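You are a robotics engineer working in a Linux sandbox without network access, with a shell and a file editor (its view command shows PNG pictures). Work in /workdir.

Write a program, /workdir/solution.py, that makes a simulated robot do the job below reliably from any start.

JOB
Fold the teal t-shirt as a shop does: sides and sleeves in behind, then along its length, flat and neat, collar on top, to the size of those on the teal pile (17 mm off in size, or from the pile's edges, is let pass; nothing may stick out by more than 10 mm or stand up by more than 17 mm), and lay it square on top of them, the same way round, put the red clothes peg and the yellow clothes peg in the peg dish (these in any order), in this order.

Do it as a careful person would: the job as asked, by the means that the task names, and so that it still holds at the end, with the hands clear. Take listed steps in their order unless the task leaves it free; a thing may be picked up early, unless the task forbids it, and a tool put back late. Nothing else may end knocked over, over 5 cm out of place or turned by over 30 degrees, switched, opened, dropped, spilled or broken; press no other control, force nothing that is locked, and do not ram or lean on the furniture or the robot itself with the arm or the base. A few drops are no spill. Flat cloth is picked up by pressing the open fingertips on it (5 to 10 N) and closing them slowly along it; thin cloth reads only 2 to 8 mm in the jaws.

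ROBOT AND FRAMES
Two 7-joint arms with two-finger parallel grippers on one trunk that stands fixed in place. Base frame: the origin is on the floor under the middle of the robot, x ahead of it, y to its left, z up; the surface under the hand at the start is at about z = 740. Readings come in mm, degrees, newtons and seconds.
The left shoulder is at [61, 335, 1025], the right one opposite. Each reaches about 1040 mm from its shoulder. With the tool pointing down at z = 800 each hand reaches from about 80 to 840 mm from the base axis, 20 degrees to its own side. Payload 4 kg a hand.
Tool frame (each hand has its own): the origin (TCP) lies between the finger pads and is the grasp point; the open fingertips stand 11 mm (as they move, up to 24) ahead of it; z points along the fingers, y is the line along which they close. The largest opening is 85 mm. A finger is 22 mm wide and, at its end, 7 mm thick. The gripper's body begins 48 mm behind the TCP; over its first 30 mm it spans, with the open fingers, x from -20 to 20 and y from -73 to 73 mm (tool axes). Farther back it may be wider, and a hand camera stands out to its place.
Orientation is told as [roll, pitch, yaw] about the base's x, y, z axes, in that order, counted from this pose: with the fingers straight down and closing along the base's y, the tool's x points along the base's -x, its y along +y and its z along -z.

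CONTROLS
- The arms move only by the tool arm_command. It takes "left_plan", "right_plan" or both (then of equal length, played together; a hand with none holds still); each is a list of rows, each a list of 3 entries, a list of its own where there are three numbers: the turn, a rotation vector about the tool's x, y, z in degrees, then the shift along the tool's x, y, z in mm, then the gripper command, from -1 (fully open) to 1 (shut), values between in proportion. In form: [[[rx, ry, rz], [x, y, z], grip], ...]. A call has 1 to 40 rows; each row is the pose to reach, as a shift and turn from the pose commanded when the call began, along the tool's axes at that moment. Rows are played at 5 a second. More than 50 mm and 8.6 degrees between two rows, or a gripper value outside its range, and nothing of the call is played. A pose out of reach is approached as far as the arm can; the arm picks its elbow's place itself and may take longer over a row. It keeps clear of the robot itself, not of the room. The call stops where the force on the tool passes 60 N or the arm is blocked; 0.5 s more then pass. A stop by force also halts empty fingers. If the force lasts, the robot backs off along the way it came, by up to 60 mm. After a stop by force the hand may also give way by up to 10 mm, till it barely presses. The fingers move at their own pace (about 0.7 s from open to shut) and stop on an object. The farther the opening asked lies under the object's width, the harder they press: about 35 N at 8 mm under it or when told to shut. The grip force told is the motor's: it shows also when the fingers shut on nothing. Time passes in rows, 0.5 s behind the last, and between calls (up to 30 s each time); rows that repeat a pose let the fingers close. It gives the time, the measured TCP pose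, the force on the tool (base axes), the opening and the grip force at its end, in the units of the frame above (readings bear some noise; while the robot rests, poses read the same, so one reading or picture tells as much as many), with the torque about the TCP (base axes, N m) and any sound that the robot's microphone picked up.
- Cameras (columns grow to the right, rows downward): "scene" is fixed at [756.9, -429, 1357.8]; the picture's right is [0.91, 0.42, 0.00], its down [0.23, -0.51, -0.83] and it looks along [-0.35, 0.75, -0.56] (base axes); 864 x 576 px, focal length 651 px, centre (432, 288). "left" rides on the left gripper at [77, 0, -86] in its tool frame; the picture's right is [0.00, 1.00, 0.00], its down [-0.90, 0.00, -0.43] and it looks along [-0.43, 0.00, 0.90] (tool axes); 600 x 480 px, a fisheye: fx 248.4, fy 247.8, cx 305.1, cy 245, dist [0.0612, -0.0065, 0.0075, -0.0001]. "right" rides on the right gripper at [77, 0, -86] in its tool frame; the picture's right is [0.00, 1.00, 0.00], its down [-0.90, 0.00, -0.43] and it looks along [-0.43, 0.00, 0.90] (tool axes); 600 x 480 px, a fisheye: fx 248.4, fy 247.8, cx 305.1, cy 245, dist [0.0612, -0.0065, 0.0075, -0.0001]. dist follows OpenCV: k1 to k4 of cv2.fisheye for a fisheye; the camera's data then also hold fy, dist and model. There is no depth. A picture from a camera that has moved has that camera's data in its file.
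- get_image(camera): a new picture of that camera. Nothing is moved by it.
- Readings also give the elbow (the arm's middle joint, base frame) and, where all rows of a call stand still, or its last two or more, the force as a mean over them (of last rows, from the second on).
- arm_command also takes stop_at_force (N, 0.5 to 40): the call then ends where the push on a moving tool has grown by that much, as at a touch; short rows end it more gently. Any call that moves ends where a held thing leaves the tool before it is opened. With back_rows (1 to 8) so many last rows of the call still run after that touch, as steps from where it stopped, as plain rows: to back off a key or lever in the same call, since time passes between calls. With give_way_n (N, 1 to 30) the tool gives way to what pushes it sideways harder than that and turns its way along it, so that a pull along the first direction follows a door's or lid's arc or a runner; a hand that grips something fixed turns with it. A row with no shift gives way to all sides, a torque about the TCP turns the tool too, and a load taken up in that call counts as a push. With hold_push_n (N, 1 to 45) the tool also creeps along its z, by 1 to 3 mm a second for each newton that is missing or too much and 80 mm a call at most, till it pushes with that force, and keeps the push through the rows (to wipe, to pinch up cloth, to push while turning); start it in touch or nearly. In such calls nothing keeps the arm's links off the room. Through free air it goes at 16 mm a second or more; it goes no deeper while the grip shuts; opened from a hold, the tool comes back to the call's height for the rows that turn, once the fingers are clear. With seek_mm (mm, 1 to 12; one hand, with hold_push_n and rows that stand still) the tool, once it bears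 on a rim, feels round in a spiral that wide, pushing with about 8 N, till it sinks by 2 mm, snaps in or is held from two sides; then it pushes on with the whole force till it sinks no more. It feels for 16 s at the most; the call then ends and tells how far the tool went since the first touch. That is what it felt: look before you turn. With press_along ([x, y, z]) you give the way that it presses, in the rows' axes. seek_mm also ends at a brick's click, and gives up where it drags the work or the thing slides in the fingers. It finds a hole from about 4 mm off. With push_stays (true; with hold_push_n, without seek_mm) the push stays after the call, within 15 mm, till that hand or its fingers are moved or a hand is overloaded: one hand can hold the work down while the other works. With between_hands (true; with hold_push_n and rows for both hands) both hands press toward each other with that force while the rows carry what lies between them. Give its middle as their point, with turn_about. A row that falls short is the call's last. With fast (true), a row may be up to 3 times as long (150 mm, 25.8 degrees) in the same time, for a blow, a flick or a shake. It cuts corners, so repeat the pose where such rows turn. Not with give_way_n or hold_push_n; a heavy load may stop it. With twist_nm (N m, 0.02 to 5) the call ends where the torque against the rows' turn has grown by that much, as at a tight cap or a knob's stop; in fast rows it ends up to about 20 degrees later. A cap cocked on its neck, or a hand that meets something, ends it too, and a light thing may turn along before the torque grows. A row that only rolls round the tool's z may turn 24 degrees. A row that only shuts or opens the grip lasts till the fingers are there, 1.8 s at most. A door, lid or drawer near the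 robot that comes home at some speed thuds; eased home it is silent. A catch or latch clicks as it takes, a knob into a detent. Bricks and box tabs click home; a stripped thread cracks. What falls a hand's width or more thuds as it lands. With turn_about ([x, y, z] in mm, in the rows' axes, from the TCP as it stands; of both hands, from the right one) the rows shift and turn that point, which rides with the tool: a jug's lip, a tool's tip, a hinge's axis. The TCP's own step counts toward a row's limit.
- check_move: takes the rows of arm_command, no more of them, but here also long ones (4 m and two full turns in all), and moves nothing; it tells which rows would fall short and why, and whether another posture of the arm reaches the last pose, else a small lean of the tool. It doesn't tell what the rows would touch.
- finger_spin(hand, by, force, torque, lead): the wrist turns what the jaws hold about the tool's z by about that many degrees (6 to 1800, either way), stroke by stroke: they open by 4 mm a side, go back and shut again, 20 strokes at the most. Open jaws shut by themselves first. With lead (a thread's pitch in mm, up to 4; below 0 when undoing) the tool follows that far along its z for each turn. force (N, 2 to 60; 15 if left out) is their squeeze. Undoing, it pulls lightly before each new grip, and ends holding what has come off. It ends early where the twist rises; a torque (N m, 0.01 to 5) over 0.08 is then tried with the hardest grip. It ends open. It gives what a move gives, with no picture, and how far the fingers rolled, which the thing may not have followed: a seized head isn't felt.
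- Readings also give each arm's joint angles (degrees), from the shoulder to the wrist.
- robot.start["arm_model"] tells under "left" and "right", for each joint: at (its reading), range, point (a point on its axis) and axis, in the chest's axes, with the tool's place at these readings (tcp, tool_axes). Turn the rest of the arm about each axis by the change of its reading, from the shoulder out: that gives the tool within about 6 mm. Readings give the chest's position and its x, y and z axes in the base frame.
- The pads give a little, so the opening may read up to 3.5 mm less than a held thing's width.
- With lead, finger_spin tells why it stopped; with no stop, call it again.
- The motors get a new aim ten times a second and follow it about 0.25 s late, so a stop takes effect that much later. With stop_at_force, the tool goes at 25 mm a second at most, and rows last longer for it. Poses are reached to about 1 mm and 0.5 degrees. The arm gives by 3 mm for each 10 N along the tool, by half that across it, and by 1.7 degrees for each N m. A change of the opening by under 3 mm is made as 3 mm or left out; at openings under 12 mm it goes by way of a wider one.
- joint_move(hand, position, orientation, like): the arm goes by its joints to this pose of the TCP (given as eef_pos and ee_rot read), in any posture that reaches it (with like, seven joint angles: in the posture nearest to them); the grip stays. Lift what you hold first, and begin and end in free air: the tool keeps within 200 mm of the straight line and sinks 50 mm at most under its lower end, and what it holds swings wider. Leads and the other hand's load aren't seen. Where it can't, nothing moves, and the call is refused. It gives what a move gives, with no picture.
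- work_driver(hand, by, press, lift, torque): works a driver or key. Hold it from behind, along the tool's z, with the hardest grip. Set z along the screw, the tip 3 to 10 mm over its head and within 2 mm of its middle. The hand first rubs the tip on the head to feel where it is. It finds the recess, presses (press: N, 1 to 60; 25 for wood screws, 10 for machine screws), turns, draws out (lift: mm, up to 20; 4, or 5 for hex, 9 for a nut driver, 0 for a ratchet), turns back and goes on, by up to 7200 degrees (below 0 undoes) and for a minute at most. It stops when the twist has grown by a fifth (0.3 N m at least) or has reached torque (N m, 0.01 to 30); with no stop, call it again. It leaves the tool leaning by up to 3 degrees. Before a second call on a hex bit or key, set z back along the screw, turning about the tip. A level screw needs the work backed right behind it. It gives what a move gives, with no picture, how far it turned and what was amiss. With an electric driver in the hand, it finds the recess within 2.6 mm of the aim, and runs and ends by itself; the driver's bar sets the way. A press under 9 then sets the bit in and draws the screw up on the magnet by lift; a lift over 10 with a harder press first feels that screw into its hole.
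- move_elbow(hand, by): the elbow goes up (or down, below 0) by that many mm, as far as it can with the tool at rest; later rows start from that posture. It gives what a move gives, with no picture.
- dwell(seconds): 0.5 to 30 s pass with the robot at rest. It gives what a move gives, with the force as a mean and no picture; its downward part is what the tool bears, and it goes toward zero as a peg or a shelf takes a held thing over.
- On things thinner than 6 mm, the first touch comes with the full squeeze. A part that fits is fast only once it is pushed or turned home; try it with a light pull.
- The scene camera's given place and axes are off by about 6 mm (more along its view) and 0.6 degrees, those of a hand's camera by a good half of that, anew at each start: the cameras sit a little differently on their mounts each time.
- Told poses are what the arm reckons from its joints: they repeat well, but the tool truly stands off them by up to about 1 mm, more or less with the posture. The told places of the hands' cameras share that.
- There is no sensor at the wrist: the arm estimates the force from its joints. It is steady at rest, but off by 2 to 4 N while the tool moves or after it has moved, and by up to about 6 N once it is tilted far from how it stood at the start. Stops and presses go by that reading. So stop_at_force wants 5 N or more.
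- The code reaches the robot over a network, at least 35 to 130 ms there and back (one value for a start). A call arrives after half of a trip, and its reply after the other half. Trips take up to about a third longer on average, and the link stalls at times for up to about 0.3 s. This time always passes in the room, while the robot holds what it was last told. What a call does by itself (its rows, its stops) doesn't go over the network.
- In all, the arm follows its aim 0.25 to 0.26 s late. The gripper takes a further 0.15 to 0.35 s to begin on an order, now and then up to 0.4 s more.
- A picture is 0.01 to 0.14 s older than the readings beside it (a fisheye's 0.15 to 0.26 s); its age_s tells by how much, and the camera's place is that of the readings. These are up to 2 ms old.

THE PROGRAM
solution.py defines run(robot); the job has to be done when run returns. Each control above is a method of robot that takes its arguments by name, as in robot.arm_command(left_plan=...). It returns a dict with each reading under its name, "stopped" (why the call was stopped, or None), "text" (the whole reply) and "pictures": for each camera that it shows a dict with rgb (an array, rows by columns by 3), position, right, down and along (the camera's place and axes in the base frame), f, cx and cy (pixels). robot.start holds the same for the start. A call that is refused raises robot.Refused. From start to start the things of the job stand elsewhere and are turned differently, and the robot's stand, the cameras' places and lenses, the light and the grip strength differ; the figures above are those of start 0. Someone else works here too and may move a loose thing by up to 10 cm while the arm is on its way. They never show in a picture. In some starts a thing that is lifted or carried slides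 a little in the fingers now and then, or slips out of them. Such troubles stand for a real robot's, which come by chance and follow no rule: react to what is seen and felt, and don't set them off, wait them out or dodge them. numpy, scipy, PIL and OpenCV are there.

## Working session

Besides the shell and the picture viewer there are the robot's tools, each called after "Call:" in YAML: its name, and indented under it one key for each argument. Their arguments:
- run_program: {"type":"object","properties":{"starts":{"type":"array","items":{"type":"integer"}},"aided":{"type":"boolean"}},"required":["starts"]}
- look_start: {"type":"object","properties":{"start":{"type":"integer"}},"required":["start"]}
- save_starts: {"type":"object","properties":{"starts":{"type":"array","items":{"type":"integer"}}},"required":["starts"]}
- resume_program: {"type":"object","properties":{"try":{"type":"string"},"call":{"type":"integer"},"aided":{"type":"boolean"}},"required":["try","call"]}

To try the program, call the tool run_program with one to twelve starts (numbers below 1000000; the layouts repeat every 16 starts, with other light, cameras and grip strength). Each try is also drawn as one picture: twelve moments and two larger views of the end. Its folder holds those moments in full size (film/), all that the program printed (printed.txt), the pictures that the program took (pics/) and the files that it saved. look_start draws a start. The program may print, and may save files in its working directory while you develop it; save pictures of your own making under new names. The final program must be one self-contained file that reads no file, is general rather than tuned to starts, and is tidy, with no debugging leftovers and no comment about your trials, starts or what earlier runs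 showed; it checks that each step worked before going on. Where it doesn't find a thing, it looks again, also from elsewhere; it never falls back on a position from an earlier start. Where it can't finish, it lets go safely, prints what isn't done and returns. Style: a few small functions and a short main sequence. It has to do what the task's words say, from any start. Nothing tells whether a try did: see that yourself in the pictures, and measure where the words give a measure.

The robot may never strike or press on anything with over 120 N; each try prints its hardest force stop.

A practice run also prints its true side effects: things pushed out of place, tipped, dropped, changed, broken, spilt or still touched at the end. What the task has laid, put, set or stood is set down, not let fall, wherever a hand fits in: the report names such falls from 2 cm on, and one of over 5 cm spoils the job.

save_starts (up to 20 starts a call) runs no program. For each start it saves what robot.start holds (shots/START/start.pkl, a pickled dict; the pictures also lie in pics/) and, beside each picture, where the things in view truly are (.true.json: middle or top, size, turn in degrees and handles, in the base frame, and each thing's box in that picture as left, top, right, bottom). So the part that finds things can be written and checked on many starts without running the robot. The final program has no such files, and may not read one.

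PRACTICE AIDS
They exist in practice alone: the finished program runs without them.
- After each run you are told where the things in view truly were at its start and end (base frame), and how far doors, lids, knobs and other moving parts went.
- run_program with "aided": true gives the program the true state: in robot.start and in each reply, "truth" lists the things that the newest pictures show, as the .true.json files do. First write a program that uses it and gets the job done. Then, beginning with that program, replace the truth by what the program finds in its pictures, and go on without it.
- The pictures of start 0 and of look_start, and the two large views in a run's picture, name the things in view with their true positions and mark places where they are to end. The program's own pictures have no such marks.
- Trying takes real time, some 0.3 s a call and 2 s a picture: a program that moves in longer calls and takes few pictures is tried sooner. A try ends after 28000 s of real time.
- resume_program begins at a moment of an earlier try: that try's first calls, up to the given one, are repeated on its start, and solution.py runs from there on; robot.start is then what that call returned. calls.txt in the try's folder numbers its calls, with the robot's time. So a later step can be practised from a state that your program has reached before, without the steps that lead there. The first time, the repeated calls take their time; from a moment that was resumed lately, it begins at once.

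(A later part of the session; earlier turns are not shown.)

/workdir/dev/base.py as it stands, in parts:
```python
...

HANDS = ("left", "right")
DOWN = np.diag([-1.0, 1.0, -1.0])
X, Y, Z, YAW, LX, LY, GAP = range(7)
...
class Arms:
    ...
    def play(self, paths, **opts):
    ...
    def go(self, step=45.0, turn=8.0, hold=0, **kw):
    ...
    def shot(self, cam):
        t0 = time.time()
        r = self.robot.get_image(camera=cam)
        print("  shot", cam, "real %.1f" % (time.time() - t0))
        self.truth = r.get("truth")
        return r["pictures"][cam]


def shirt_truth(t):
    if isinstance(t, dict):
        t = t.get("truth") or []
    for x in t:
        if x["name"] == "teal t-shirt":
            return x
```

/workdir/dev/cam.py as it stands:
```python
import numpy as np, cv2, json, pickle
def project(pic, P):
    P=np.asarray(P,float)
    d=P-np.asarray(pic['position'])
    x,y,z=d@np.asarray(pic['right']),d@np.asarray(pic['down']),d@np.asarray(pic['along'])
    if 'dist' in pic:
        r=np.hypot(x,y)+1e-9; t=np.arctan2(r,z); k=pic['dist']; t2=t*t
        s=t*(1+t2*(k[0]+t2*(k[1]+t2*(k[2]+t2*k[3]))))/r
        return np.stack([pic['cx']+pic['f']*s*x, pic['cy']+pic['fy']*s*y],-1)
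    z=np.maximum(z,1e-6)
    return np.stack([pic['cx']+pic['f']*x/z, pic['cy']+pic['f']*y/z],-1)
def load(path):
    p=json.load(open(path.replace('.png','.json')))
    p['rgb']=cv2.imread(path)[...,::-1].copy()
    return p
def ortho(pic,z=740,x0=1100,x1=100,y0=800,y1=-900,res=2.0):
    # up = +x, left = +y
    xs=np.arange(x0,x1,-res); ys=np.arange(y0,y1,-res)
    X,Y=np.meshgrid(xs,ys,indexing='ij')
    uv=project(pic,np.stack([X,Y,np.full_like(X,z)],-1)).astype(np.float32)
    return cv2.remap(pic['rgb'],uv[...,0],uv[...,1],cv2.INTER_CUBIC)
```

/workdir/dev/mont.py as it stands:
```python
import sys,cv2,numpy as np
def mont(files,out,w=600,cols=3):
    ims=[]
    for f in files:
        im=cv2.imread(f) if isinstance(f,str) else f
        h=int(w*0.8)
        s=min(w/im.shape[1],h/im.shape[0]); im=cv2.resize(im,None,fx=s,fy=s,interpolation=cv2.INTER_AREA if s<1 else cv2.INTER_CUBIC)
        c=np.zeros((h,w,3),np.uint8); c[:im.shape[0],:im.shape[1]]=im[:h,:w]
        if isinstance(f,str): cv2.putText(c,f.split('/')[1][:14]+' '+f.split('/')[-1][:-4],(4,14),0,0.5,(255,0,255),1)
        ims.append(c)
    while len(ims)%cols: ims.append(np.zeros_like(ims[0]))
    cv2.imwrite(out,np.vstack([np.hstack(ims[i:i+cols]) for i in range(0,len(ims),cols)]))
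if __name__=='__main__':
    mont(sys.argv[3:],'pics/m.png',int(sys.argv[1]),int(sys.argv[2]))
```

View /workdir/pics/m.png

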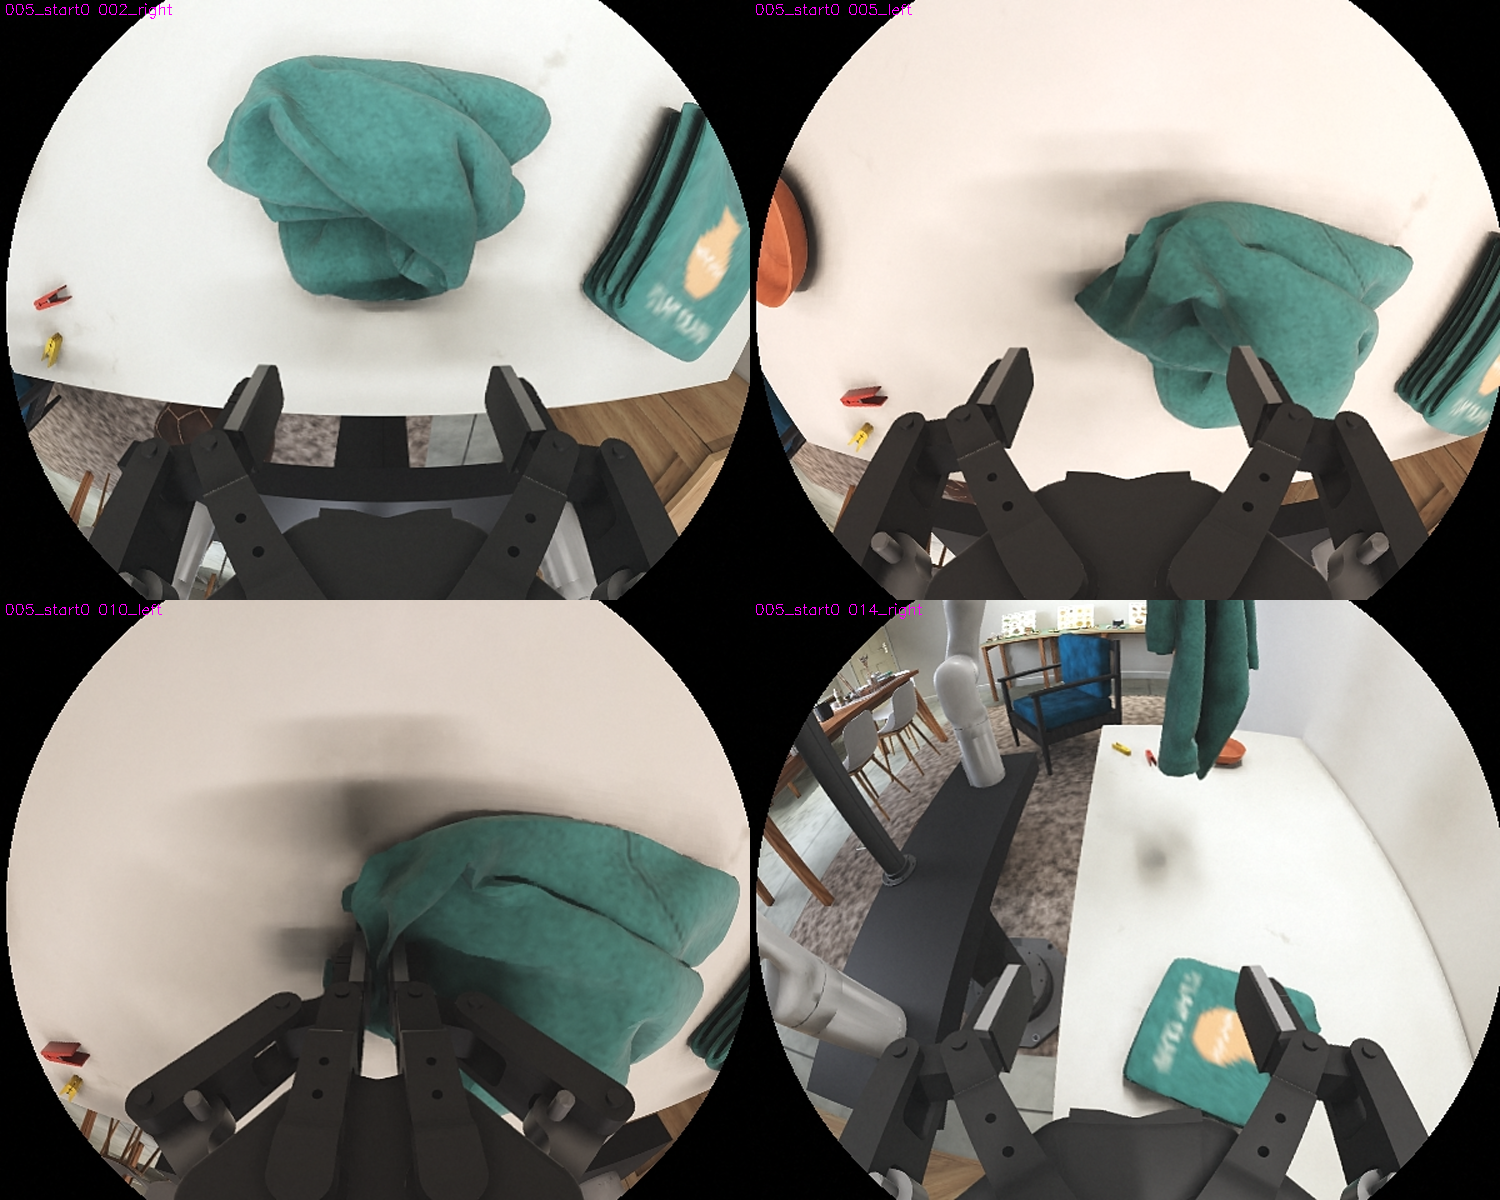

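View /workdir/runs/005_start0/film.png

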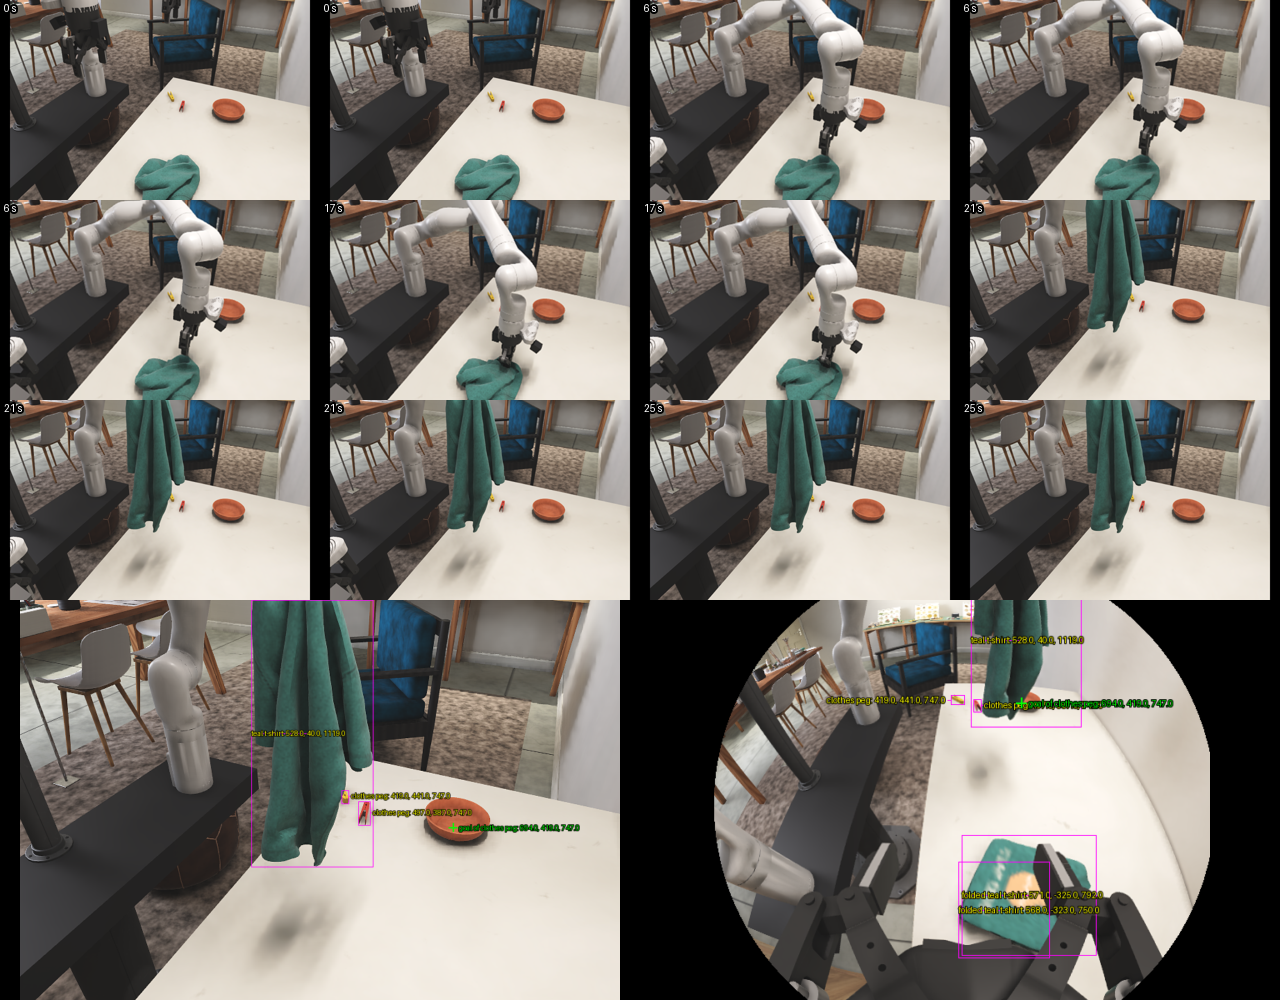

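```bash
cd /workdir; cat >> dev/base.py <<'EOF'


TABLE = 740.0


def tips(gap):
    return np.sqrt(57.5 ** 2 - (gap / 2 - 5.5) ** 2) - 33


def pinch(A, spots, gap=40, press=1.5, rows=5, above=45):
    """spots: hand -> (xy, yaw)"""
    A.go(**{h: [dict(xy=xy, z=TABLE + tips(gap) + above, yaw=yaw, gap=gap, lean=[0, 0])] for h, (xy, yaw) in spots.items()})
    paths = {}
    for h in spots:
        s = A.state[h].copy()
        path = []
        for dz in (15, 4, 0, 0):
            s = s.copy(); s[Z] = TABLE + tips(gap) - press + dz; path.append(s)
        for g in list(np.linspace(gap, 0, rows + 1)[1:]) + [0, 0]:
            s = s.copy(); s[GAP] = g; s[Z] = TABLE + tips(g) - press; path.append(s)
        paths[h] = path
    return A.play(paths)


def tr(A, cam=None):
    t = shirt_truth(A.truth)
    print("   truth", t and {k: t[k] for k in ("own_corners", "neck", "lies_open", "top_z", "corners")})
    return t
EOF
cat > dev/e2.py <<'EOF'

def run(robot):
    A = Arms(robot)
    print("t0", time.time())
    s = shirt_truth(robot.start)
    c = np.array(s["centre"]); n = np.array(s["own_corners"][3])
    A.go(right=dict(p=[n[0], n[1], 900], yaw=180), left=dict(p=[450, 400, 1000], yaw=180))
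    pinch(A, {"right": (n[:2], 180)}, gap=50, press=0)
    y0 = c[1] + 280
    A.go(right=[dict(z=900), dict(p=[500, y0 - 120, 1280], lean=[30, 30])], left=dict(p=[400, 500, 1000]))
    A.shot("scene"); tr(A)
    A.go(right=[dict(p=[500, y0 - 120, 1200]), dict(p=[520, y0 - 300, 900], lean=[0, 0]), dict(p=[520, y0 - 450, 800])])
    A.go(left=dict(p=[450, y0 - 150, 1050]))
    A.shot("left"); tr(A)
    print("t1", time.time())
EOF
cat dev/base.py dev/e2.py > solution.py
```

```text
(no output)
```

Call:
run_program:
  starts: [0,2,7]
  aided: true

```text
start 0: the program ran to its end; ended at 21 s after 8 calls; force stops 0; side effects: sh tee is still touched; picture: runs/006_start0/film.png
truly, at the start (base frame, mm): teal t-shirt middle [601.0, -22.0, 766.0], its own corners (two of the hem, then the upper outer ends) [[615.0, -34.0, 741.0], [604.0, 31.0, 741.0], [597.0, 73.0, 745.0], [636.0, -114.0, 741.0]], the middle of its top edge [642.0, 86.0, 741.0], 24% lying open; clothes peg middle [497.0, 387.0, 747.0], turned -79.0 degrees; dish top [694.0, 419.0, 747.0], turned -52.0 degrees; clothes peg middle [419.0, 441.0, 747.0], turned 128.0 degrees
truly, at the end (base frame, mm): teal t-shirt middle [513.0, 0.0, 760.0], its own corners (two of the hem, then the upper outer ends) [[497.0, 28.0, 742.0], [467.0, 207.0, 748.0], [547.0, 196.0, 743.0], [520.0, -192.0, 774.0]], the middle of its top edge [571.0, 1.0, 742.0], 45% lying open; clothes peg middle [497.0, 387.0, 747.0], turned -79.0 degrees; dish top [694.0, 419.0, 747.0], turned -52.0 degrees; clothes peg middle [419.0, 441.0, 747.0], turned 128.0 degrees; folded teal t-shirt middle [576.0, -321.0, 771.0], turned -112.0 degrees; folded teal t-shirt middle [571.0, -326.0, 792.0], turned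 -113.0 degrees; folded teal t-shirt middle [568.0, -323.0, 750.0], turned -115.0 degrees
t0 1798226234.9442112
  5.2 left rows 23 at [449.7, 400.0, 999.5, 180.1, -0.2, 0.2, 85.2] err 0.6 F [0.2, 1.8, -0.9] j [-3, 15, 10, 98, -2, 67, 13] real 3.9
  5.2 right rows 23 at [636.2, -113.9, 899.6, 179.7, -0.2, 0.2, 85.2] err 0.5 F [-0.7, 0.3, -0.5] j [37, 52, 39, 60, -31, 78, -3] real 3.9
  6.3 right rows 3 at [636.0, -113.4, 806.1, 179.7, -0.4, 0.2, 50.0] err 0.6 F [-2.6, 0.2, 0.2] j [36, 58, 35, 66, -33, 66, -1] real 3.1
  10.4 right rows 11 at [636.3, -111.9, 768.4, 180.1, 0.2, 0.4, 6.5] err 4.7 F [-3.9, 1.2, 6.4] j [36, 60, 35, 68, -35, 62, 1] real 33.0
  14.0 left rows 15 at [400.0, 500.1, 1000.1, 180.1, -0.2, 0.1, 85.2] err 0.1 F [1.0, 1.5, -2.6] j [-15, 13, 14, 101, -3, 67, 30] real 31.9
  14.0 right rows 15 at [500.1, 137.8, 1280.7, 179.9, 30.2, 29.7, 6.5] err 0.7 F [-0.4, -1.1, -2.7] j [73, 20, 44, 57, -22, 65, -35] real 31.9
  shot scene real 1.9
   truth {'own_corners': [[500.0, 98.0, 1007.0], [461.0, 205.0, 849.0], [525.0, 215.0, 860.0], [512.0, 151.0, 1262.0]], 'neck': [570.0, 129.0, 1071.0], 'lies_open': 0.13, 'top_z': 1293.0, 'corners': [[594.0, 129.0, 1022.0], [575.0, 208.0, 968.0], [412.0, 205.0, 912.0], [421.0, 148.0, 960.0]]}
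  17.6 right rows 15 at [519.6, -191.2, 799.6, 180.1, -0.3, 0.3, 6.5] err 1.0 F [-2.5, 0.6, -0.2] j [37, 44, 33, 99, -31, 47, 11] real 25.6
  20.8 left rows 9 at [450.5, 108.9, 1049.5, 180.1, -0.2, 0.2, 85.2] err 1.1 F [1.8, 0.4, -1.2] j [26, 20, -4, 82, 2, 79, -31] real 22.2
  shot left real 2.3
   truth {'own_corners': [[497.0, 28.0, 742.0], [467.0, 207.0, 748.0], [547.0, 196.0, 743.0], [520.0, -192.0, 774.0]], 'neck': [571.0, 1.0, 742.0], 'lies_open': 0.45, 'top_z': 804.0, 'corners': [[556.0, -186.0, 772.0], [547.0, 196.0, 743.0], [403.0, 146.0, 745.0], [499.0, -208.0, 789.0]]}
t1 1798226358.7849565

start 2: the program ran to its end; ended at 19 s after 8 calls; force stops 0; side effects: sh tee is still touched; picture: runs/006_start2/film.png
truly, at the start (base frame, mm): teal t-shirt middle [566.0, 77.0, 766.0], its own corners (two of the hem, then the upper outer ends) [[585.0, 78.0, 741.0], [531.0, 117.0, 741.0], [497.0, 142.0, 745.0], [656.0, 36.0, 741.0]], the middle of its top edge [520.0, 182.0, 741.0], 24% lying open; clothes peg middle [453.0, 376.0, 747.0], turned 45.0 degrees; dish top [643.0, 417.0, 747.0], turned -53.0 degrees; clothes peg middle [417.0, 499.0, 747.0], turned 130.0 degrees; peg dish middle [643.0, 417.0, 761.0], turned -53.0 degrees
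truly, at the end (base frame, mm): teal t-shirt middle [475.0, 93.0, 762.0], its own corners (two of the hem, then the upper outer ends) [[536.0, 90.0, 741.0], [441.0, 180.0, 741.0], [482.0, 293.0, 741.0], [525.0, -93.0, 775.0]], the middle of its top edge [531.0, 107.0, 753.0], 33% lying open; clothes peg middle [453.0, 376.0, 747.0], turned 45.0 degrees; dish top [643.0, 417.0, 747.0], turned -53.0 degrees; clothes peg middle [417.0, 499.0, 747.0], turned 130.0 degrees; folded teal t-shirt middle [673.0, -275.0, 771.0], turned -91.0 degrees; folded teal t-shirt middle [667.0, -279.0, 792.0], turned -92.0 degrees; folded teal t-shirt middle [667.0, -283.0, 750.0], turned -94.0 degrees; peg dish middle [643.0, 417.0, 761.0], turned -53.0 degrees
t0 1798226232.68759
  5.2 left rows 23 at [449.4, 399.8, 999.3, 179.9, 0.1, -0.0, 85.2] err 0.9 F [-0.3, -0.9, 1.8] j [-18, 15, -10, 98, 3, 67, 7] real 4.2
  5.2 right rows 23 at [655.8, 36.4, 900.2, 179.9, -0.0, -0.1, 85.2] err 0.5 F [0.0, 0.2, 1.4] j [37, 67, 34, 22, -31, 95, -25] real 4.2
  6.3 right rows 3 at [656.1, 36.2, 806.5, 179.8, 0.2, 0.1, 49.9] err 0.5 F [0.4, 1.4, 1.5] j [40, 70, 35, 35, -33, 81, -21] real 3.3
  10.1 right rows 11 at [656.7, 37.9, 768.4, 179.9, 0.2, 0.2, 7.1] err 4.6 F [0.4, 2.7, 4.8] j [40, 72, 34, 36, -33, 77, -21] real 29.0
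  13.6 left rows 15 at [400.5, 499.6, 999.5, 180.1, 0.1, 0.0, 85.2] err 0.8 F [0.1, -0.1, -0.5] j [-31, 13, -5, 101, 1, 66, 25] real 28.5
  13.6 right rows 15 at [499.9, 236.5, 1279.6, 179.8, 30.1, 29.4, 6.8] err 0.6 F [2.0, 0.3, -1.1] j [69, 34, 41, 34, -25, 74, -44] real 28.5
  shot scene real 1.9
   truth {'own_corners': [[557.0, 226.0, 1005.0], [401.0, 217.0, 851.0], [490.0, 309.0, 841.0], [516.0, 248.0, 1263.0]], 'neck': [556.0, 248.0, 1053.0], 'lies_open': 0.14, 'top_z': 1292.0, 'corners': [[577.0, 281.0, 986.0], [425.0, 331.0, 892.0], [390.0, 215.0, 854.0], [595.0, 243.0, 1013.0]]}
  17.4 right rows 15 at [520.0, -92.8, 800.2, 180.0, -0.0, 0.1, 6.8] err 0.3 F [0.2, 1.6, 0.0] j [46, 47, 32, 91, -30, 51, -3] real 28.4
  19.4 left rows 7 at [450.2, 206.4, 1049.9, 180.1, 0.1, 0.2, 85.2] err 0.6 F [-0.3, 0.6, 1.1] j [1, 16, -22, 89, 6, 77, -24] real 14.5
  shot left real 2.3
   truth {'own_corners': [[536.0, 90.0, 741.0], [441.0, 180.0, 741.0], [482.0, 293.0, 741.0], [525.0, -93.0, 775.0]], 'neck': [531.0, 107.0, 753.0], 'lies_open': 0.33, 'top_z': 807.0, 'corners': [[507.0, 281.0, 758.0], [470.0, 309.0, 744.0], [479.0, -77.0, 783.0], [551.0, -103.0, 789.0]]}
t1 1798226344.8845634

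start 7: the program ran to its end; ended at 21 s after 8 calls; force stops 0; side effects: sh tee is still touched; picture: runs/006_start7/film.png
truly, at the start (base frame, mm): teal t-shirt middle [392.0, 24.0, 766.0], its own corners (two of the hem, then the upper outer ends) [[411.0, 24.0, 741.0], [358.0, 65.0, 741.0], [324.0, 90.0, 745.0], [481.0, -19.0, 741.0]], the middle of its top edge [348.0, 130.0, 741.0], 24% lying open; clothes peg middle [343.0, 257.0, 747.0], turned 159.0 degrees; dish top [588.0, 356.0, 747.0], turned -92.0 degrees; clothes peg middle [329.0, 536.0, 747.0], turned 33.0 degrees; peg dish middle [588.0, 356.0, 761.0], turned -92.0 degrees
truly, at the end (base frame, mm): teal t-shirt middle [475.0, 39.0, 760.0], its own corners (two of the hem, then the upper outer ends) [[534.0, 37.0, 742.0], [431.0, 148.0, 742.0], [479.0, 249.0, 741.0], [519.0, -146.0, 774.0]], the middle of its top edge [537.0, 59.0, 755.0], 35% lying open; clothes peg middle [343.0, 257.0, 747.0], turned 159.0 degrees; dish top [588.0, 356.0, 747.0], turned -92.0 degrees; clothes peg middle [329.0, 536.0, 747.0], turned 33.0 degrees; folded teal t-shirt middle [458.0, -368.0, 771.0], turned -95.0 degrees; folded teal t-shirt middle [453.0, -368.0, 792.0], turned -96.0 degrees; folded teal t-shirt middle [452.0, -376.0, 750.0], turned -98.0 degrees; peg dish middle [588.0, 356.0, 761.0], turned -92.0 degrees
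t0 1798226234.1651657
  5.2 left rows 23 at [449.8, 399.6, 999.9, 179.8, 0.0, 0.4, 85.1] err 0.5 F [0.4, 1.3, 0.1] j [-15, 15, -6, 98, 2, 67, 8] real 4.0
  5.2 right rows 23 at [481.3, -18.8, 900.1, 180.2, -0.3, -0.1, 85.1] err 0.4 F [-1.5, 1.9, 0.1] j [59, 41, 40, 84, -27, 66, -14] real 4.0
  6.4 right rows 3 at [481.1, -19.4, 805.8, 179.8, -0.2, 0.0, 49.9] err 0.5 F [-1.3, 1.1, 0.1] j [57, 48, 36, 90, -33, 54, -10] real 2.6
  10.2 right rows 11 at [481.6, -17.3, 767.4, 179.9, 0.2, 0.1, 7.7] err 3.6 F [-0.7, 2.2, 5.9] j [56, 51, 34, 91, -35, 49, -9] real 25.8
  13.7 left rows 14 at [399.7, 500.1, 1000.2, 179.9, 0.0, 0.4, 85.1] err 0.4 F [1.2, 2.4, 1.7] j [-27, 12, -1, 101, 1, 66, 26] real 27.7
  13.7 right rows 14 at [499.5, 184.9, 1279.4, 180.1, 29.8, 29.8, 7.7] err 1.2 F [-2.5, 1.8, -0.6] j [74, 27, 48, 48, -27, 70, -37] real 27.7
  shot scene real 1.6
   truth {'own_corners': [[566.0, 171.0, 1013.0], [421.0, 169.0, 850.0], [495.0, 255.0, 844.0], [511.0, 197.0, 1261.0]], 'neck': [560.0, 196.0, 1058.0], 'lies_open': 0.12, 'top_z': 1293.0, 'corners': [[602.0, 195.0, 1019.0], [458.0, 271.0, 864.0], [416.0, 152.0, 868.0], [566.0, 171.0, 1013.0]]}
  17.5 right rows 15 at [519.3, -146.3, 799.5, 180.0, -0.1, -0.0, 7.7] err 0.9 F [-0.6, 2.7, 0.5] j [44, 46, 36, 96, -33, 50, 6] real 27.7
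  20.5 left rows 8 at [450.3, 155.3, 1050.3, 180.0, 0.1, 0.2, 85.1] err 1.4 F [0.1, 1.1, 0.0] j [12, 18, -16, 86, 5, 78, -29] real 20.1
  shot left real 2.2
   truth {'own_corners': [[534.0, 37.0, 742.0], [431.0, 148.0, 742.0], [479.0, 249.0, 741.0], [519.0, -146.0, 774.0]], 'neck': [537.0, 59.0, 755.0], 'lies_open': 0.35, 'top_z': 805.0, 'corners': [[497.0, 238.0, 748.0], [437.0, 237.0, 745.0], [476.0, -129.0, 773.0], [551.0, -155.0, 785.0]]}
t1 1798226345.9421263
```

```bash
cd /workdir; python3 dev/mont.py 600 3 runs/006_start*/pics/0[01][1-9]_scene.png runs/006_start*/pics/01*_left.png; ls runs/006_start0/pics
```

```text
000_left.json
000_left.png
000_right.json
000_right.png
000_scene.json
000_scene.png
007_scene.json
007_scene.png
011_left.json
011_left.png
```

View /workdir/pics/m.png

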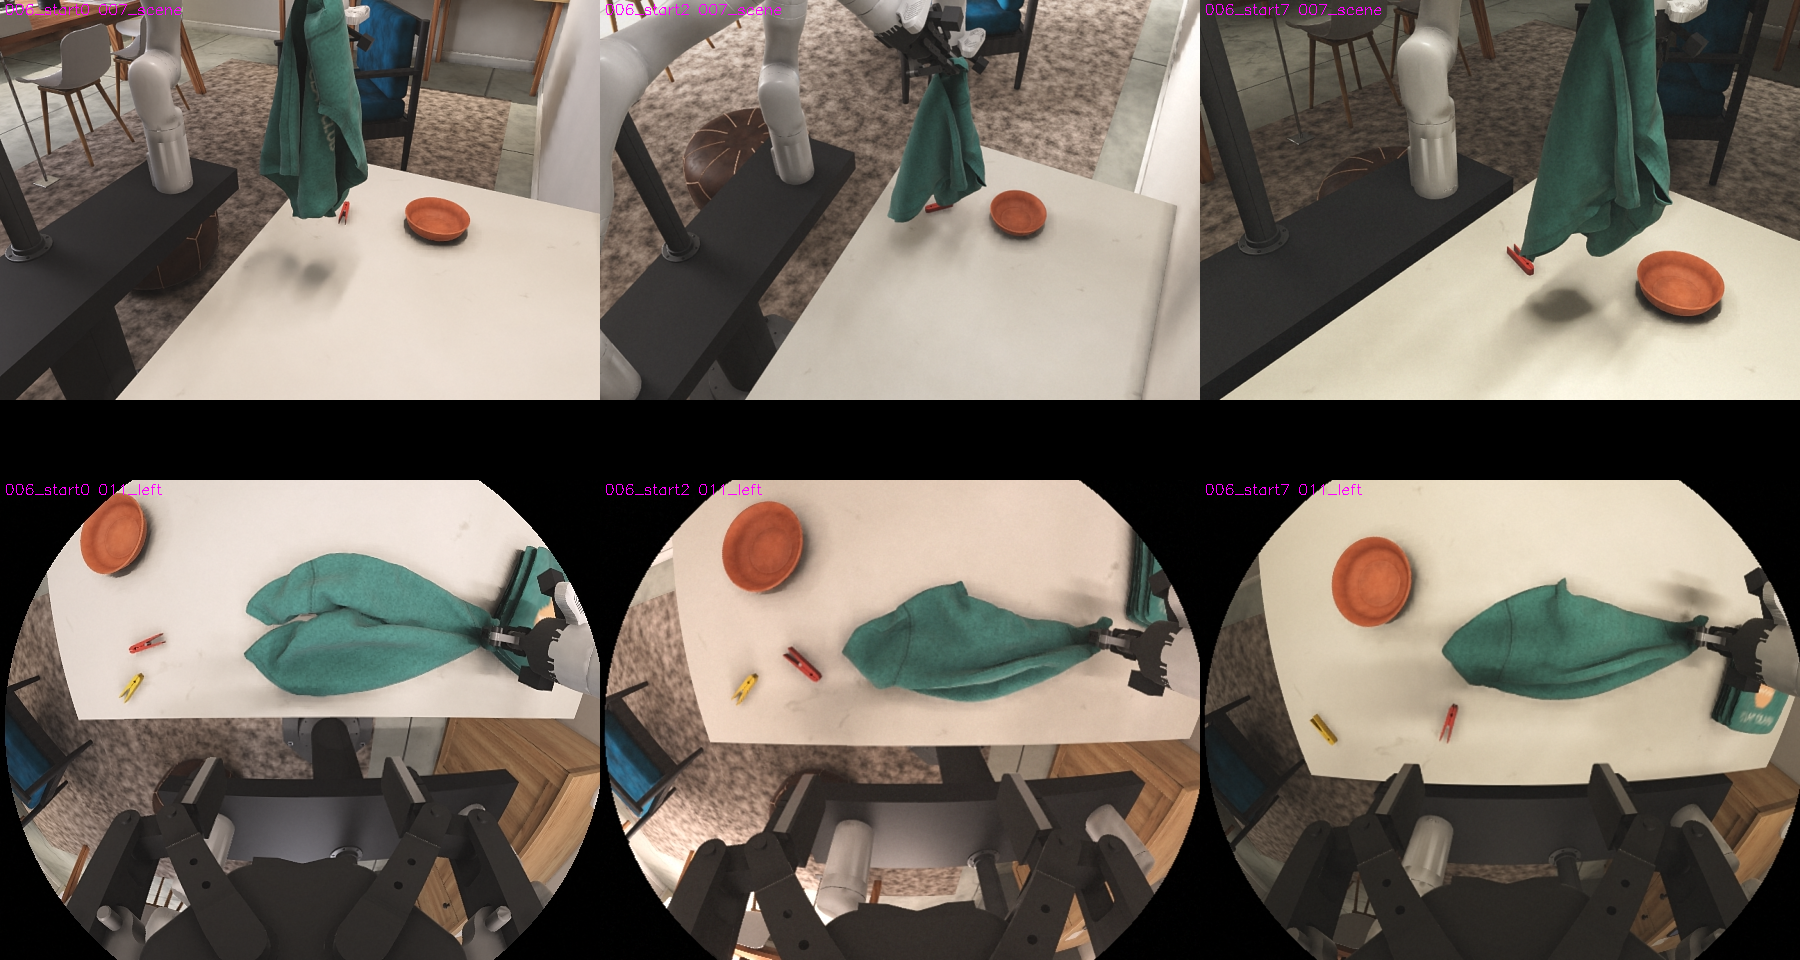

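```bash
cd /workdir; python3 - <<'EOF'
s=open('dev/base.py').read()
s=s.replace('print(','log(')
s=s.replace('HANDS = (','''def log(*a):
    with open("log.txt", "a") as f:
        print(*a, file=f)


HANDS = (''',1)
open('dev/base.py','w').write(s)
EOF
cat > dev/e3.py <<'EOF'

def run(robot):
    A = Arms(robot)
    s = shirt_truth(robot.start)
    n = np.array(s["own_corners"][2])
    pinch(A, {"left": (n[:2] + [0, -20], 180)}, gap=40, press=0)
    A.go(left=[dict(z=900), dict(p=[640, 200, 1200], lean=[20, 0])], right=[dict(z=900), dict(p=[640, -190, 1200], lean=[20, 0])], hold=3)
    A.shot("scene"); tr(A)
    A.go(left=[dict(p=[780, 200, 1050]), dict(p=[480, 200, 790], lean=[0, 0]), dict(p=[420, 200, 772])], right=[dict(p=[780, -190, 1050]), dict(p=[480, -190, 790], lean=[0, 0]), dict(p=[420, -190, 772])])
    A.go(left=[dict(gap=40), {}, {}, dict(z=850), dict(p=[530, 20, 1100], gap=85)], right=[dict(gap=40), {}, {}, dict(z=850), dict(p=[400, -400, 1000])])
    A.shot("left"); tr(A)
    A.shot("scene")
EOF
cat dev/base.py dev/e3.py > solution.py
```

```text
(no output)
```

Call:
resume_program:
  try: "006_start0"
  call: 8
  aided: true

```text
start 0: the program ran to its end; ended at 40 s after 8 calls; force stops 0; side effects: none; picture: runs/007_start0/film.png
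truly, at the start (base frame, mm): teal t-shirt middle [601.0, -22.0, 766.0], its own corners (two of the hem, then the upper outer ends) [[615.0, -34.0, 741.0], [604.0, 31.0, 741.0], [597.0, 73.0, 745.0], [636.0, -114.0, 741.0]], the middle of its top edge [642.0, 86.0, 741.0], 24% lying open; clothes peg middle [497.0, 387.0, 747.0], turned -79.0 degrees; dish top [694.0, 419.0, 747.0], turned -52.0 degrees; clothes peg middle [419.0, 441.0, 747.0], turned 128.0 degrees
truly, at the end (base frame, mm): teal t-shirt middle [501.0, -26.0, 748.0], its own corners (two of the hem, then the upper outer ends) [[659.0, -215.0, 749.0], [714.0, 97.0, 746.0], [419.0, 207.0, 745.0], [418.0, -196.0, 746.0]], the middle of its top edge [515.0, -8.0, 746.0], 67% lying open; clothes peg middle [497.0, 387.0, 747.0], turned -79.0 degrees; dish top [694.0, 419.0, 747.0], turned -52.0 degrees; clothes peg middle [419.0, 441.0, 747.0], turned 128.0 degrees; folded teal t-shirt middle [571.0, -326.0, 792.0], turned -113.0 degrees; folded teal t-shirt middle [576.0, -321.0, 771.0], turned -112.0 degrees; folded teal t-shirt middle [568.0, -323.0, 750.0], turned -115.0 degrees
```

```bash
cd /workdir; cut -c1-220 runs/007_start0/log.txt; python3 dev/mont.py 600 3 $(ls runs/007_start0/pics/*.png | tail -3)
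```

```text
  23.5 left rows 6 at [547.5, 174.0, 808.0, 179.8, 0.2, -0.1, 40.5] err 2.1 F [0.2, 2.9, -0.6] j [16, 43, -2, 91, 2, 46, -19] real 17.0
  27.8 left rows 11 at [547.4, 173.8, 765.8, 180.0, 0.3, -0.3, 3.2] err 2.7 F [1.9, 0.4, 2.2] j [16, 47, -2, 93, 2, 40, -19] real 29.2
  31.4 left rows 15 at [638.8, 199.0, 1200.5, 179.9, 19.9, -0.3, 3.2] err 1.6 F [2.9, 3.1, -0.7] j [15, 27, 0, 46, 5, 88, -14] real 20.2
  31.4 right rows 15 at [638.6, -188.9, 1200.4, 180.0, 20.2, -0.3, 6.5] err 1.8 F [-2.9, -0.4, -1.0] j [36, 30, 45, 47, -20, 89, -3] real 20.2
  shot scene real 2.0
   truth {'own_corners': [[648.0, -195.0, 911.0], [618.0, 98.0, 865.0], [648.0, 200.0, 1177.0], [649.0, -189.0, 1176.0]], 'neck': [679.0, -3.0, 1086.0], 'lies_open': 0.2, 'top_z': 1210.0, 'corners': [[665.0, -202.0, 1186
  35.5 left rows 16 at [420.5, 198.3, 772.4, 180.1, 0.4, -0.2, 3.2] err 1.8 F [0.8, 0.7, -0.1] j [19, 36, -2, 119, 2, 25, -22] real 28.7
  35.5 right rows 16 at [419.7, -190.1, 772.4, 179.9, 0.3, -0.2, 6.5] err 0.5 F [0.1, 0.1, 1.1] j [43, 39, 30, 119, -37, 32, 14] real 28.7
  40.0 left rows 13 at [528.7, 19.5, 1100.5, 179.8, 0.3, -0.2, 85.2] err 1.5 F [-0.5, 1.2, -1.2] j [32, 36, -3, 45, 2, 98, -34] real 17.4
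  40.0 right rows 13 at [399.8, -398.9, 1000.7, 180.0, 0.3, -0.2, 40.5] err 1.3 F [-2.1, -0.8, -0.6] j [32, 10, 51, 108, -8, 66, 22] real 17.4
  shot left real 1.3
   truth {'own_corners': [[659.0, -215.0, 749.0], [714.0, 97.0, 746.0], [419.0, 207.0, 745.0], [418.0, -196.0, 746.0]], 'neck': [515.0, -8.0, 746.0], 'lies_open': 0.67, 'top_z': 778.0, 'corners': [[714.0, 97.0, 746.0], [
  shot scene real 0.8
```

View /workdir/pics/m.png

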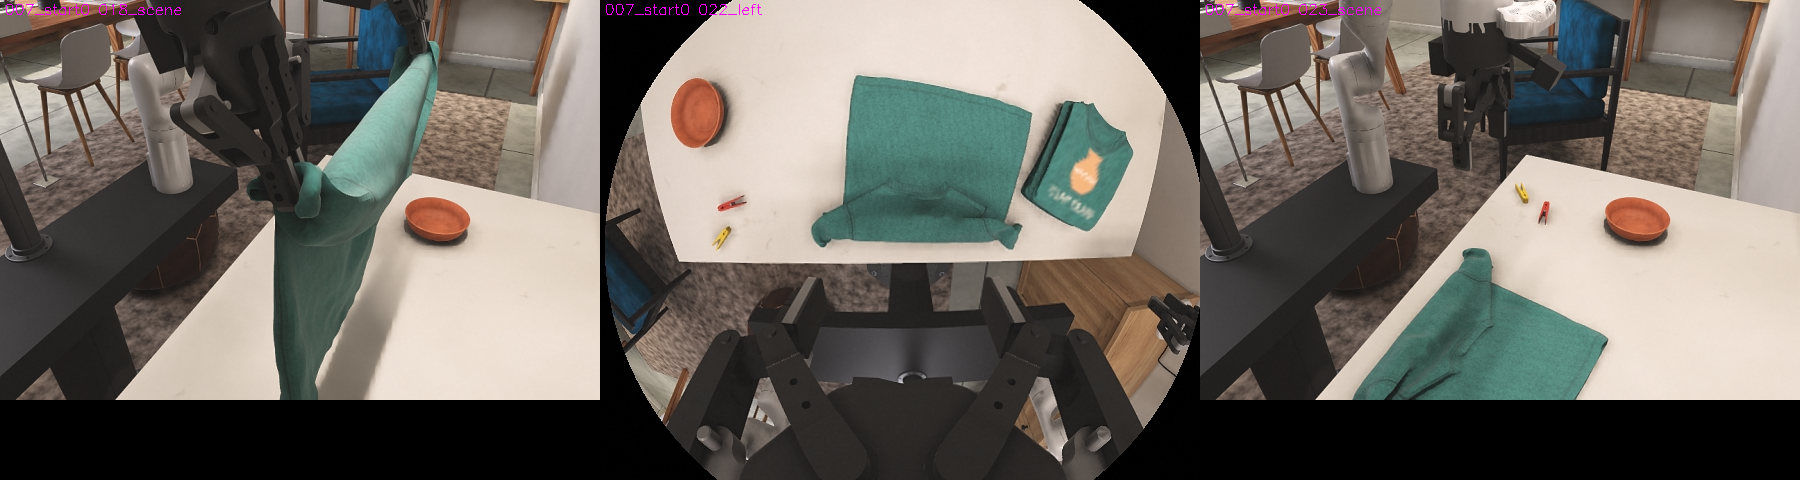

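```bash
cd /workdir; cat > dev/e4.py <<'EOF'

def run(robot):
    A = Arms(robot)
    A.shot("left")
    s = tr(A)
    r, l = np.array(s["own_corners"][0][:2]), np.array(s["own_corners"][1][:2])
    u = (l - r) / np.linalg.norm(l - r); v = np.array([-u[1], u[0]])
    yaw = 180 + np.degrees(np.arctan2(-u[0], u[1]))
    A.go(left=dict(xy=l, z=900), right=dict(xy=r, z=900))
    pinch(A, {"left": (l - 22 * u + 14 * v, yaw), "right": (r + 22 * u + 14 * v, yaw)}, gap=36, press=0)
    A.shot("left")
    w = 140; yc = 60
    def both(x, z, lean=0, **k):
        return dict(p=[x, yc + w, z], lean=[lean, 0], yaw=180, **k), dict(p=[x, yc - w, z], lean=[lean, 0], yaw=180, **k)
    def go(*ws, **k):
        A.go(left=[w[0] for w in ws], right=[w[1] for w in ws], **k)
    go(both(620, 950), both(480, 1180), hold=2)
    A.shot("scene"); tr(A)
    go(both(400, 1150), both(720, 800, 20), both(780, 768, 25))
    go(both(780, 768, 25, gap=40), both(780, 768, 25, gap=40), both(780, 768, 25, gap=40), both(790, 850, 25))
    A.go(left=dict(p=[540, 60, 1100], gap=85, lean=[0, 0]), right=dict(p=[400, -400, 1000], lean=[0, 0]))
    A.shot("left"); tr(A)
    A.shot("scene")
EOF
cat dev/base.py dev/e4.py > solution.py
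```

```text
(no output)
```

Call:
resume_program:
  try: "007_start0"
  call: 16
  aided: true

```text
start 0: the program ran to its end; ended at 69 s after 12 calls; force stops 0; side effects: none; picture: runs/008_start0/film.png
truly, at the start (base frame, mm): teal t-shirt middle [601.0, -22.0, 766.0], its own corners (two of the hem, then the upper outer ends) [[615.0, -34.0, 741.0], [604.0, 31.0, 741.0], [597.0, 73.0, 745.0], [636.0, -114.0, 741.0]], the middle of its top edge [642.0, 86.0, 741.0], 24% lying open; clothes peg middle [497.0, 387.0, 747.0], turned -79.0 degrees; dish top [694.0, 419.0, 747.0], turned -52.0 degrees; clothes peg middle [419.0, 441.0, 747.0], turned 128.0 degrees
truly, at the end (base frame, mm): teal t-shirt middle [583.0, 58.0, 746.0], its own corners (two of the hem, then the upper outer ends) [[811.0, -90.0, 742.0], [804.0, 209.0, 743.0], [470.0, 242.0, 741.0], [464.0, -140.0, 750.0]], the middle of its top edge [447.0, 64.0, 742.0], 88% lying open; clothes peg middle [497.0, 387.0, 747.0], turned -79.0 degrees; dish top [694.0, 419.0, 747.0], turned -52.0 degrees; clothes peg middle [419.0, 441.0, 747.0], turned 128.0 degrees; folded teal t-shirt middle [571.0, -326.0, 792.0], turned -113.0 degrees; folded teal t-shirt middle [576.0, -321.0, 771.0], turned -112.0 degrees; folded teal t-shirt middle [568.0, -323.0, 750.0], turned -115.0 degrees
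```

```bash
cd /workdir; cut -c1-150 runs/008_start0/log.txt; cat >> dev/cam.py <<'EOF'
def grid(pic,z=742,x0=900,x1=330,y0=350,y1=-350,res=1.0):
    o=ortho(pic,z,x0,x1,y0,y1,res)[...,::-1].copy()
    for x in range(int(np.ceil(x1/50))*50,int(x0),50):
        r=int((x0-x)/res); cv2.line(o,(0,r),(8,r),(0,0,255),1); cv2.putText(o,str(x),(10,r+4),0,0.35,(0,0,255))
    for y in range(int(np.ceil(y1/50))*50,int(y0),50):
        c=int((y0-y)/res); cv2.line(o,(c,0),(c,8),(0,0,255),1); cv2.putText(o,str(y),(c-12,20),0,0.35,(0,0,255))
    return o
EOF
python3 -c "
import sys,glob; sys.path.insert(0,'dev')
from cam import *; from mont import mont
f=sorted(glob.glob('runs/008_start0/pics/*.png'))[-4:]
mont([f[0],f[1],grid(load(f[2])),f[3]],'pics/m.png',750,2)"
```

```text
  shot left real 1.0
   truth {'own_corners': [[659.0, -215.0, 749.0], [714.0, 97.0, 746.0], [419.0, 207.0, 745.0], [418.0, -196.0, 746.0]], 'neck': [515.0, -8.0, 746.0], 
  43.2 left rows 8 at [714.3, 97.3, 899.8, 179.8, 0.1, -0.1, 85.2] err 0.5 F [0.2, 1.9, -0.8] j [19, 64, -1, 25, 1, 90, -20] real 2.9
  43.2 right rows 8 at [657.9, -216.6, 899.8, 179.9, 0.3, -0.1, 40.5] err 2.0 F [-2.1, 0.4, -0.1] j [28, 51, 40, 62, -31, 76, 8] real 2.9
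  45.6 left rows 3 at [696.1, 77.2, 808.0, 170.3, -0.2, 0.0, 36.5] err 0.6 F [1.3, 2.6, -0.5] j [21, 65, -3, 40, 2, 75, -13] real 2.1
  45.6 right rows 3 at [647.9, -191.4, 807.6, 170.0, -0.2, 0.1, 36.0] err 1.3 F [0.1, -0.2, 0.5] j [32, 57, 40, 69, -37, 66, 0] real 2.1
  55.0 left rows 11 at [695.6, 75.7, 765.7, 170.1, -0.2, -0.3, 3.5] err 2.7 F [2.5, -0.4, 3.6] j [21, 68, -3, 42, 2, 70, -13] real 87.1
  55.0 right rows 11 at [649.0, -188.5, 766.8, 170.3, 0.1, 0.3, 6.8] err 3.5 F [-1.3, 2.8, 4.4] j [31, 60, 38, 70, -38, 62, 1] real 87.1
  shot left real 2.8
  58.5 left rows 14 at [480.6, 196.8, 1179.5, 179.9, -0.4, 0.0, 3.5] err 3.3 F [1.2, -3.7, -1.9] j [16, 19, -3, 59, 1, 102, -18] real 33.6
  58.5 right rows 14 at [479.6, -78.4, 1180.9, 179.9, -0.1, 0.3, 3.2] err 1.9 F [-1.8, 4.8, -0.7] j [52, 29, 46, 48, -22, 109, -17] real 33.6
  shot scene real 2.2
   truth {'own_corners': [[496.0, -84.0, 1147.0], [495.0, 208.0, 1150.0], [447.0, 233.0, 834.0], [475.0, -109.0, 841.0]], 'neck': [464.0, 60.0, 765.0]
  62.1 left rows 15 at [778.5, 197.0, 768.1, 179.8, 24.5, -0.3, 3.2] err 3.4 F [-0.1, -1.7, 1.6] j [13, 58, 2, 70, 7, 28, -18] real 34.9
  62.1 right rows 15 at [778.4, -75.8, 770.6, 180.0, 24.6, 0.6, 3.2] err 5.2 F [-2.6, 3.0, 1.1] j [38, 66, 36, 60, -35, 39, -4] real 34.9
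  65.2 left rows 5 at [789.1, 200.3, 849.3, 180.2, 24.7, 0.3, 40.5] err 1.2 F [2.0, 0.3, -1.0] j [13, 53, 2, 65, 7, 38, -17] real 24.0
  65.2 right rows 5 at [789.3, -81.2, 849.4, 180.0, 24.6, -0.0, 40.0] err 1.5 F [-2.2, -0.2, -0.8] j [37, 61, 38, 54, -32, 49, -6] real 24.0
  68.9 left rows 12 at [541.4, 60.0, 1099.7, 180.3, -0.1, -0.0, 84.8] err 1.4 F [-0.2, 1.8, -0.5] j [28, 35, -2, 48, 1, 97, -30] real 4.3
  68.9 right rows 12 at [400.3, -399.6, 1000.5, 179.7, -0.1, 0.1, 40.0] err 0.7 F [-2.7, 0.4, -0.1] j [29, 10, 48, 107, -8, 66, 22] real 4.3
  shot left real 1.1
   truth {'own_corners': [[811.0, -90.0, 742.0], [804.0, 209.0, 743.0], [470.0, 242.0, 741.0], [464.0, -140.0, 750.0]], 'neck': [447.0, 64.0, 742.0], 
  shot scene real 0.9
```

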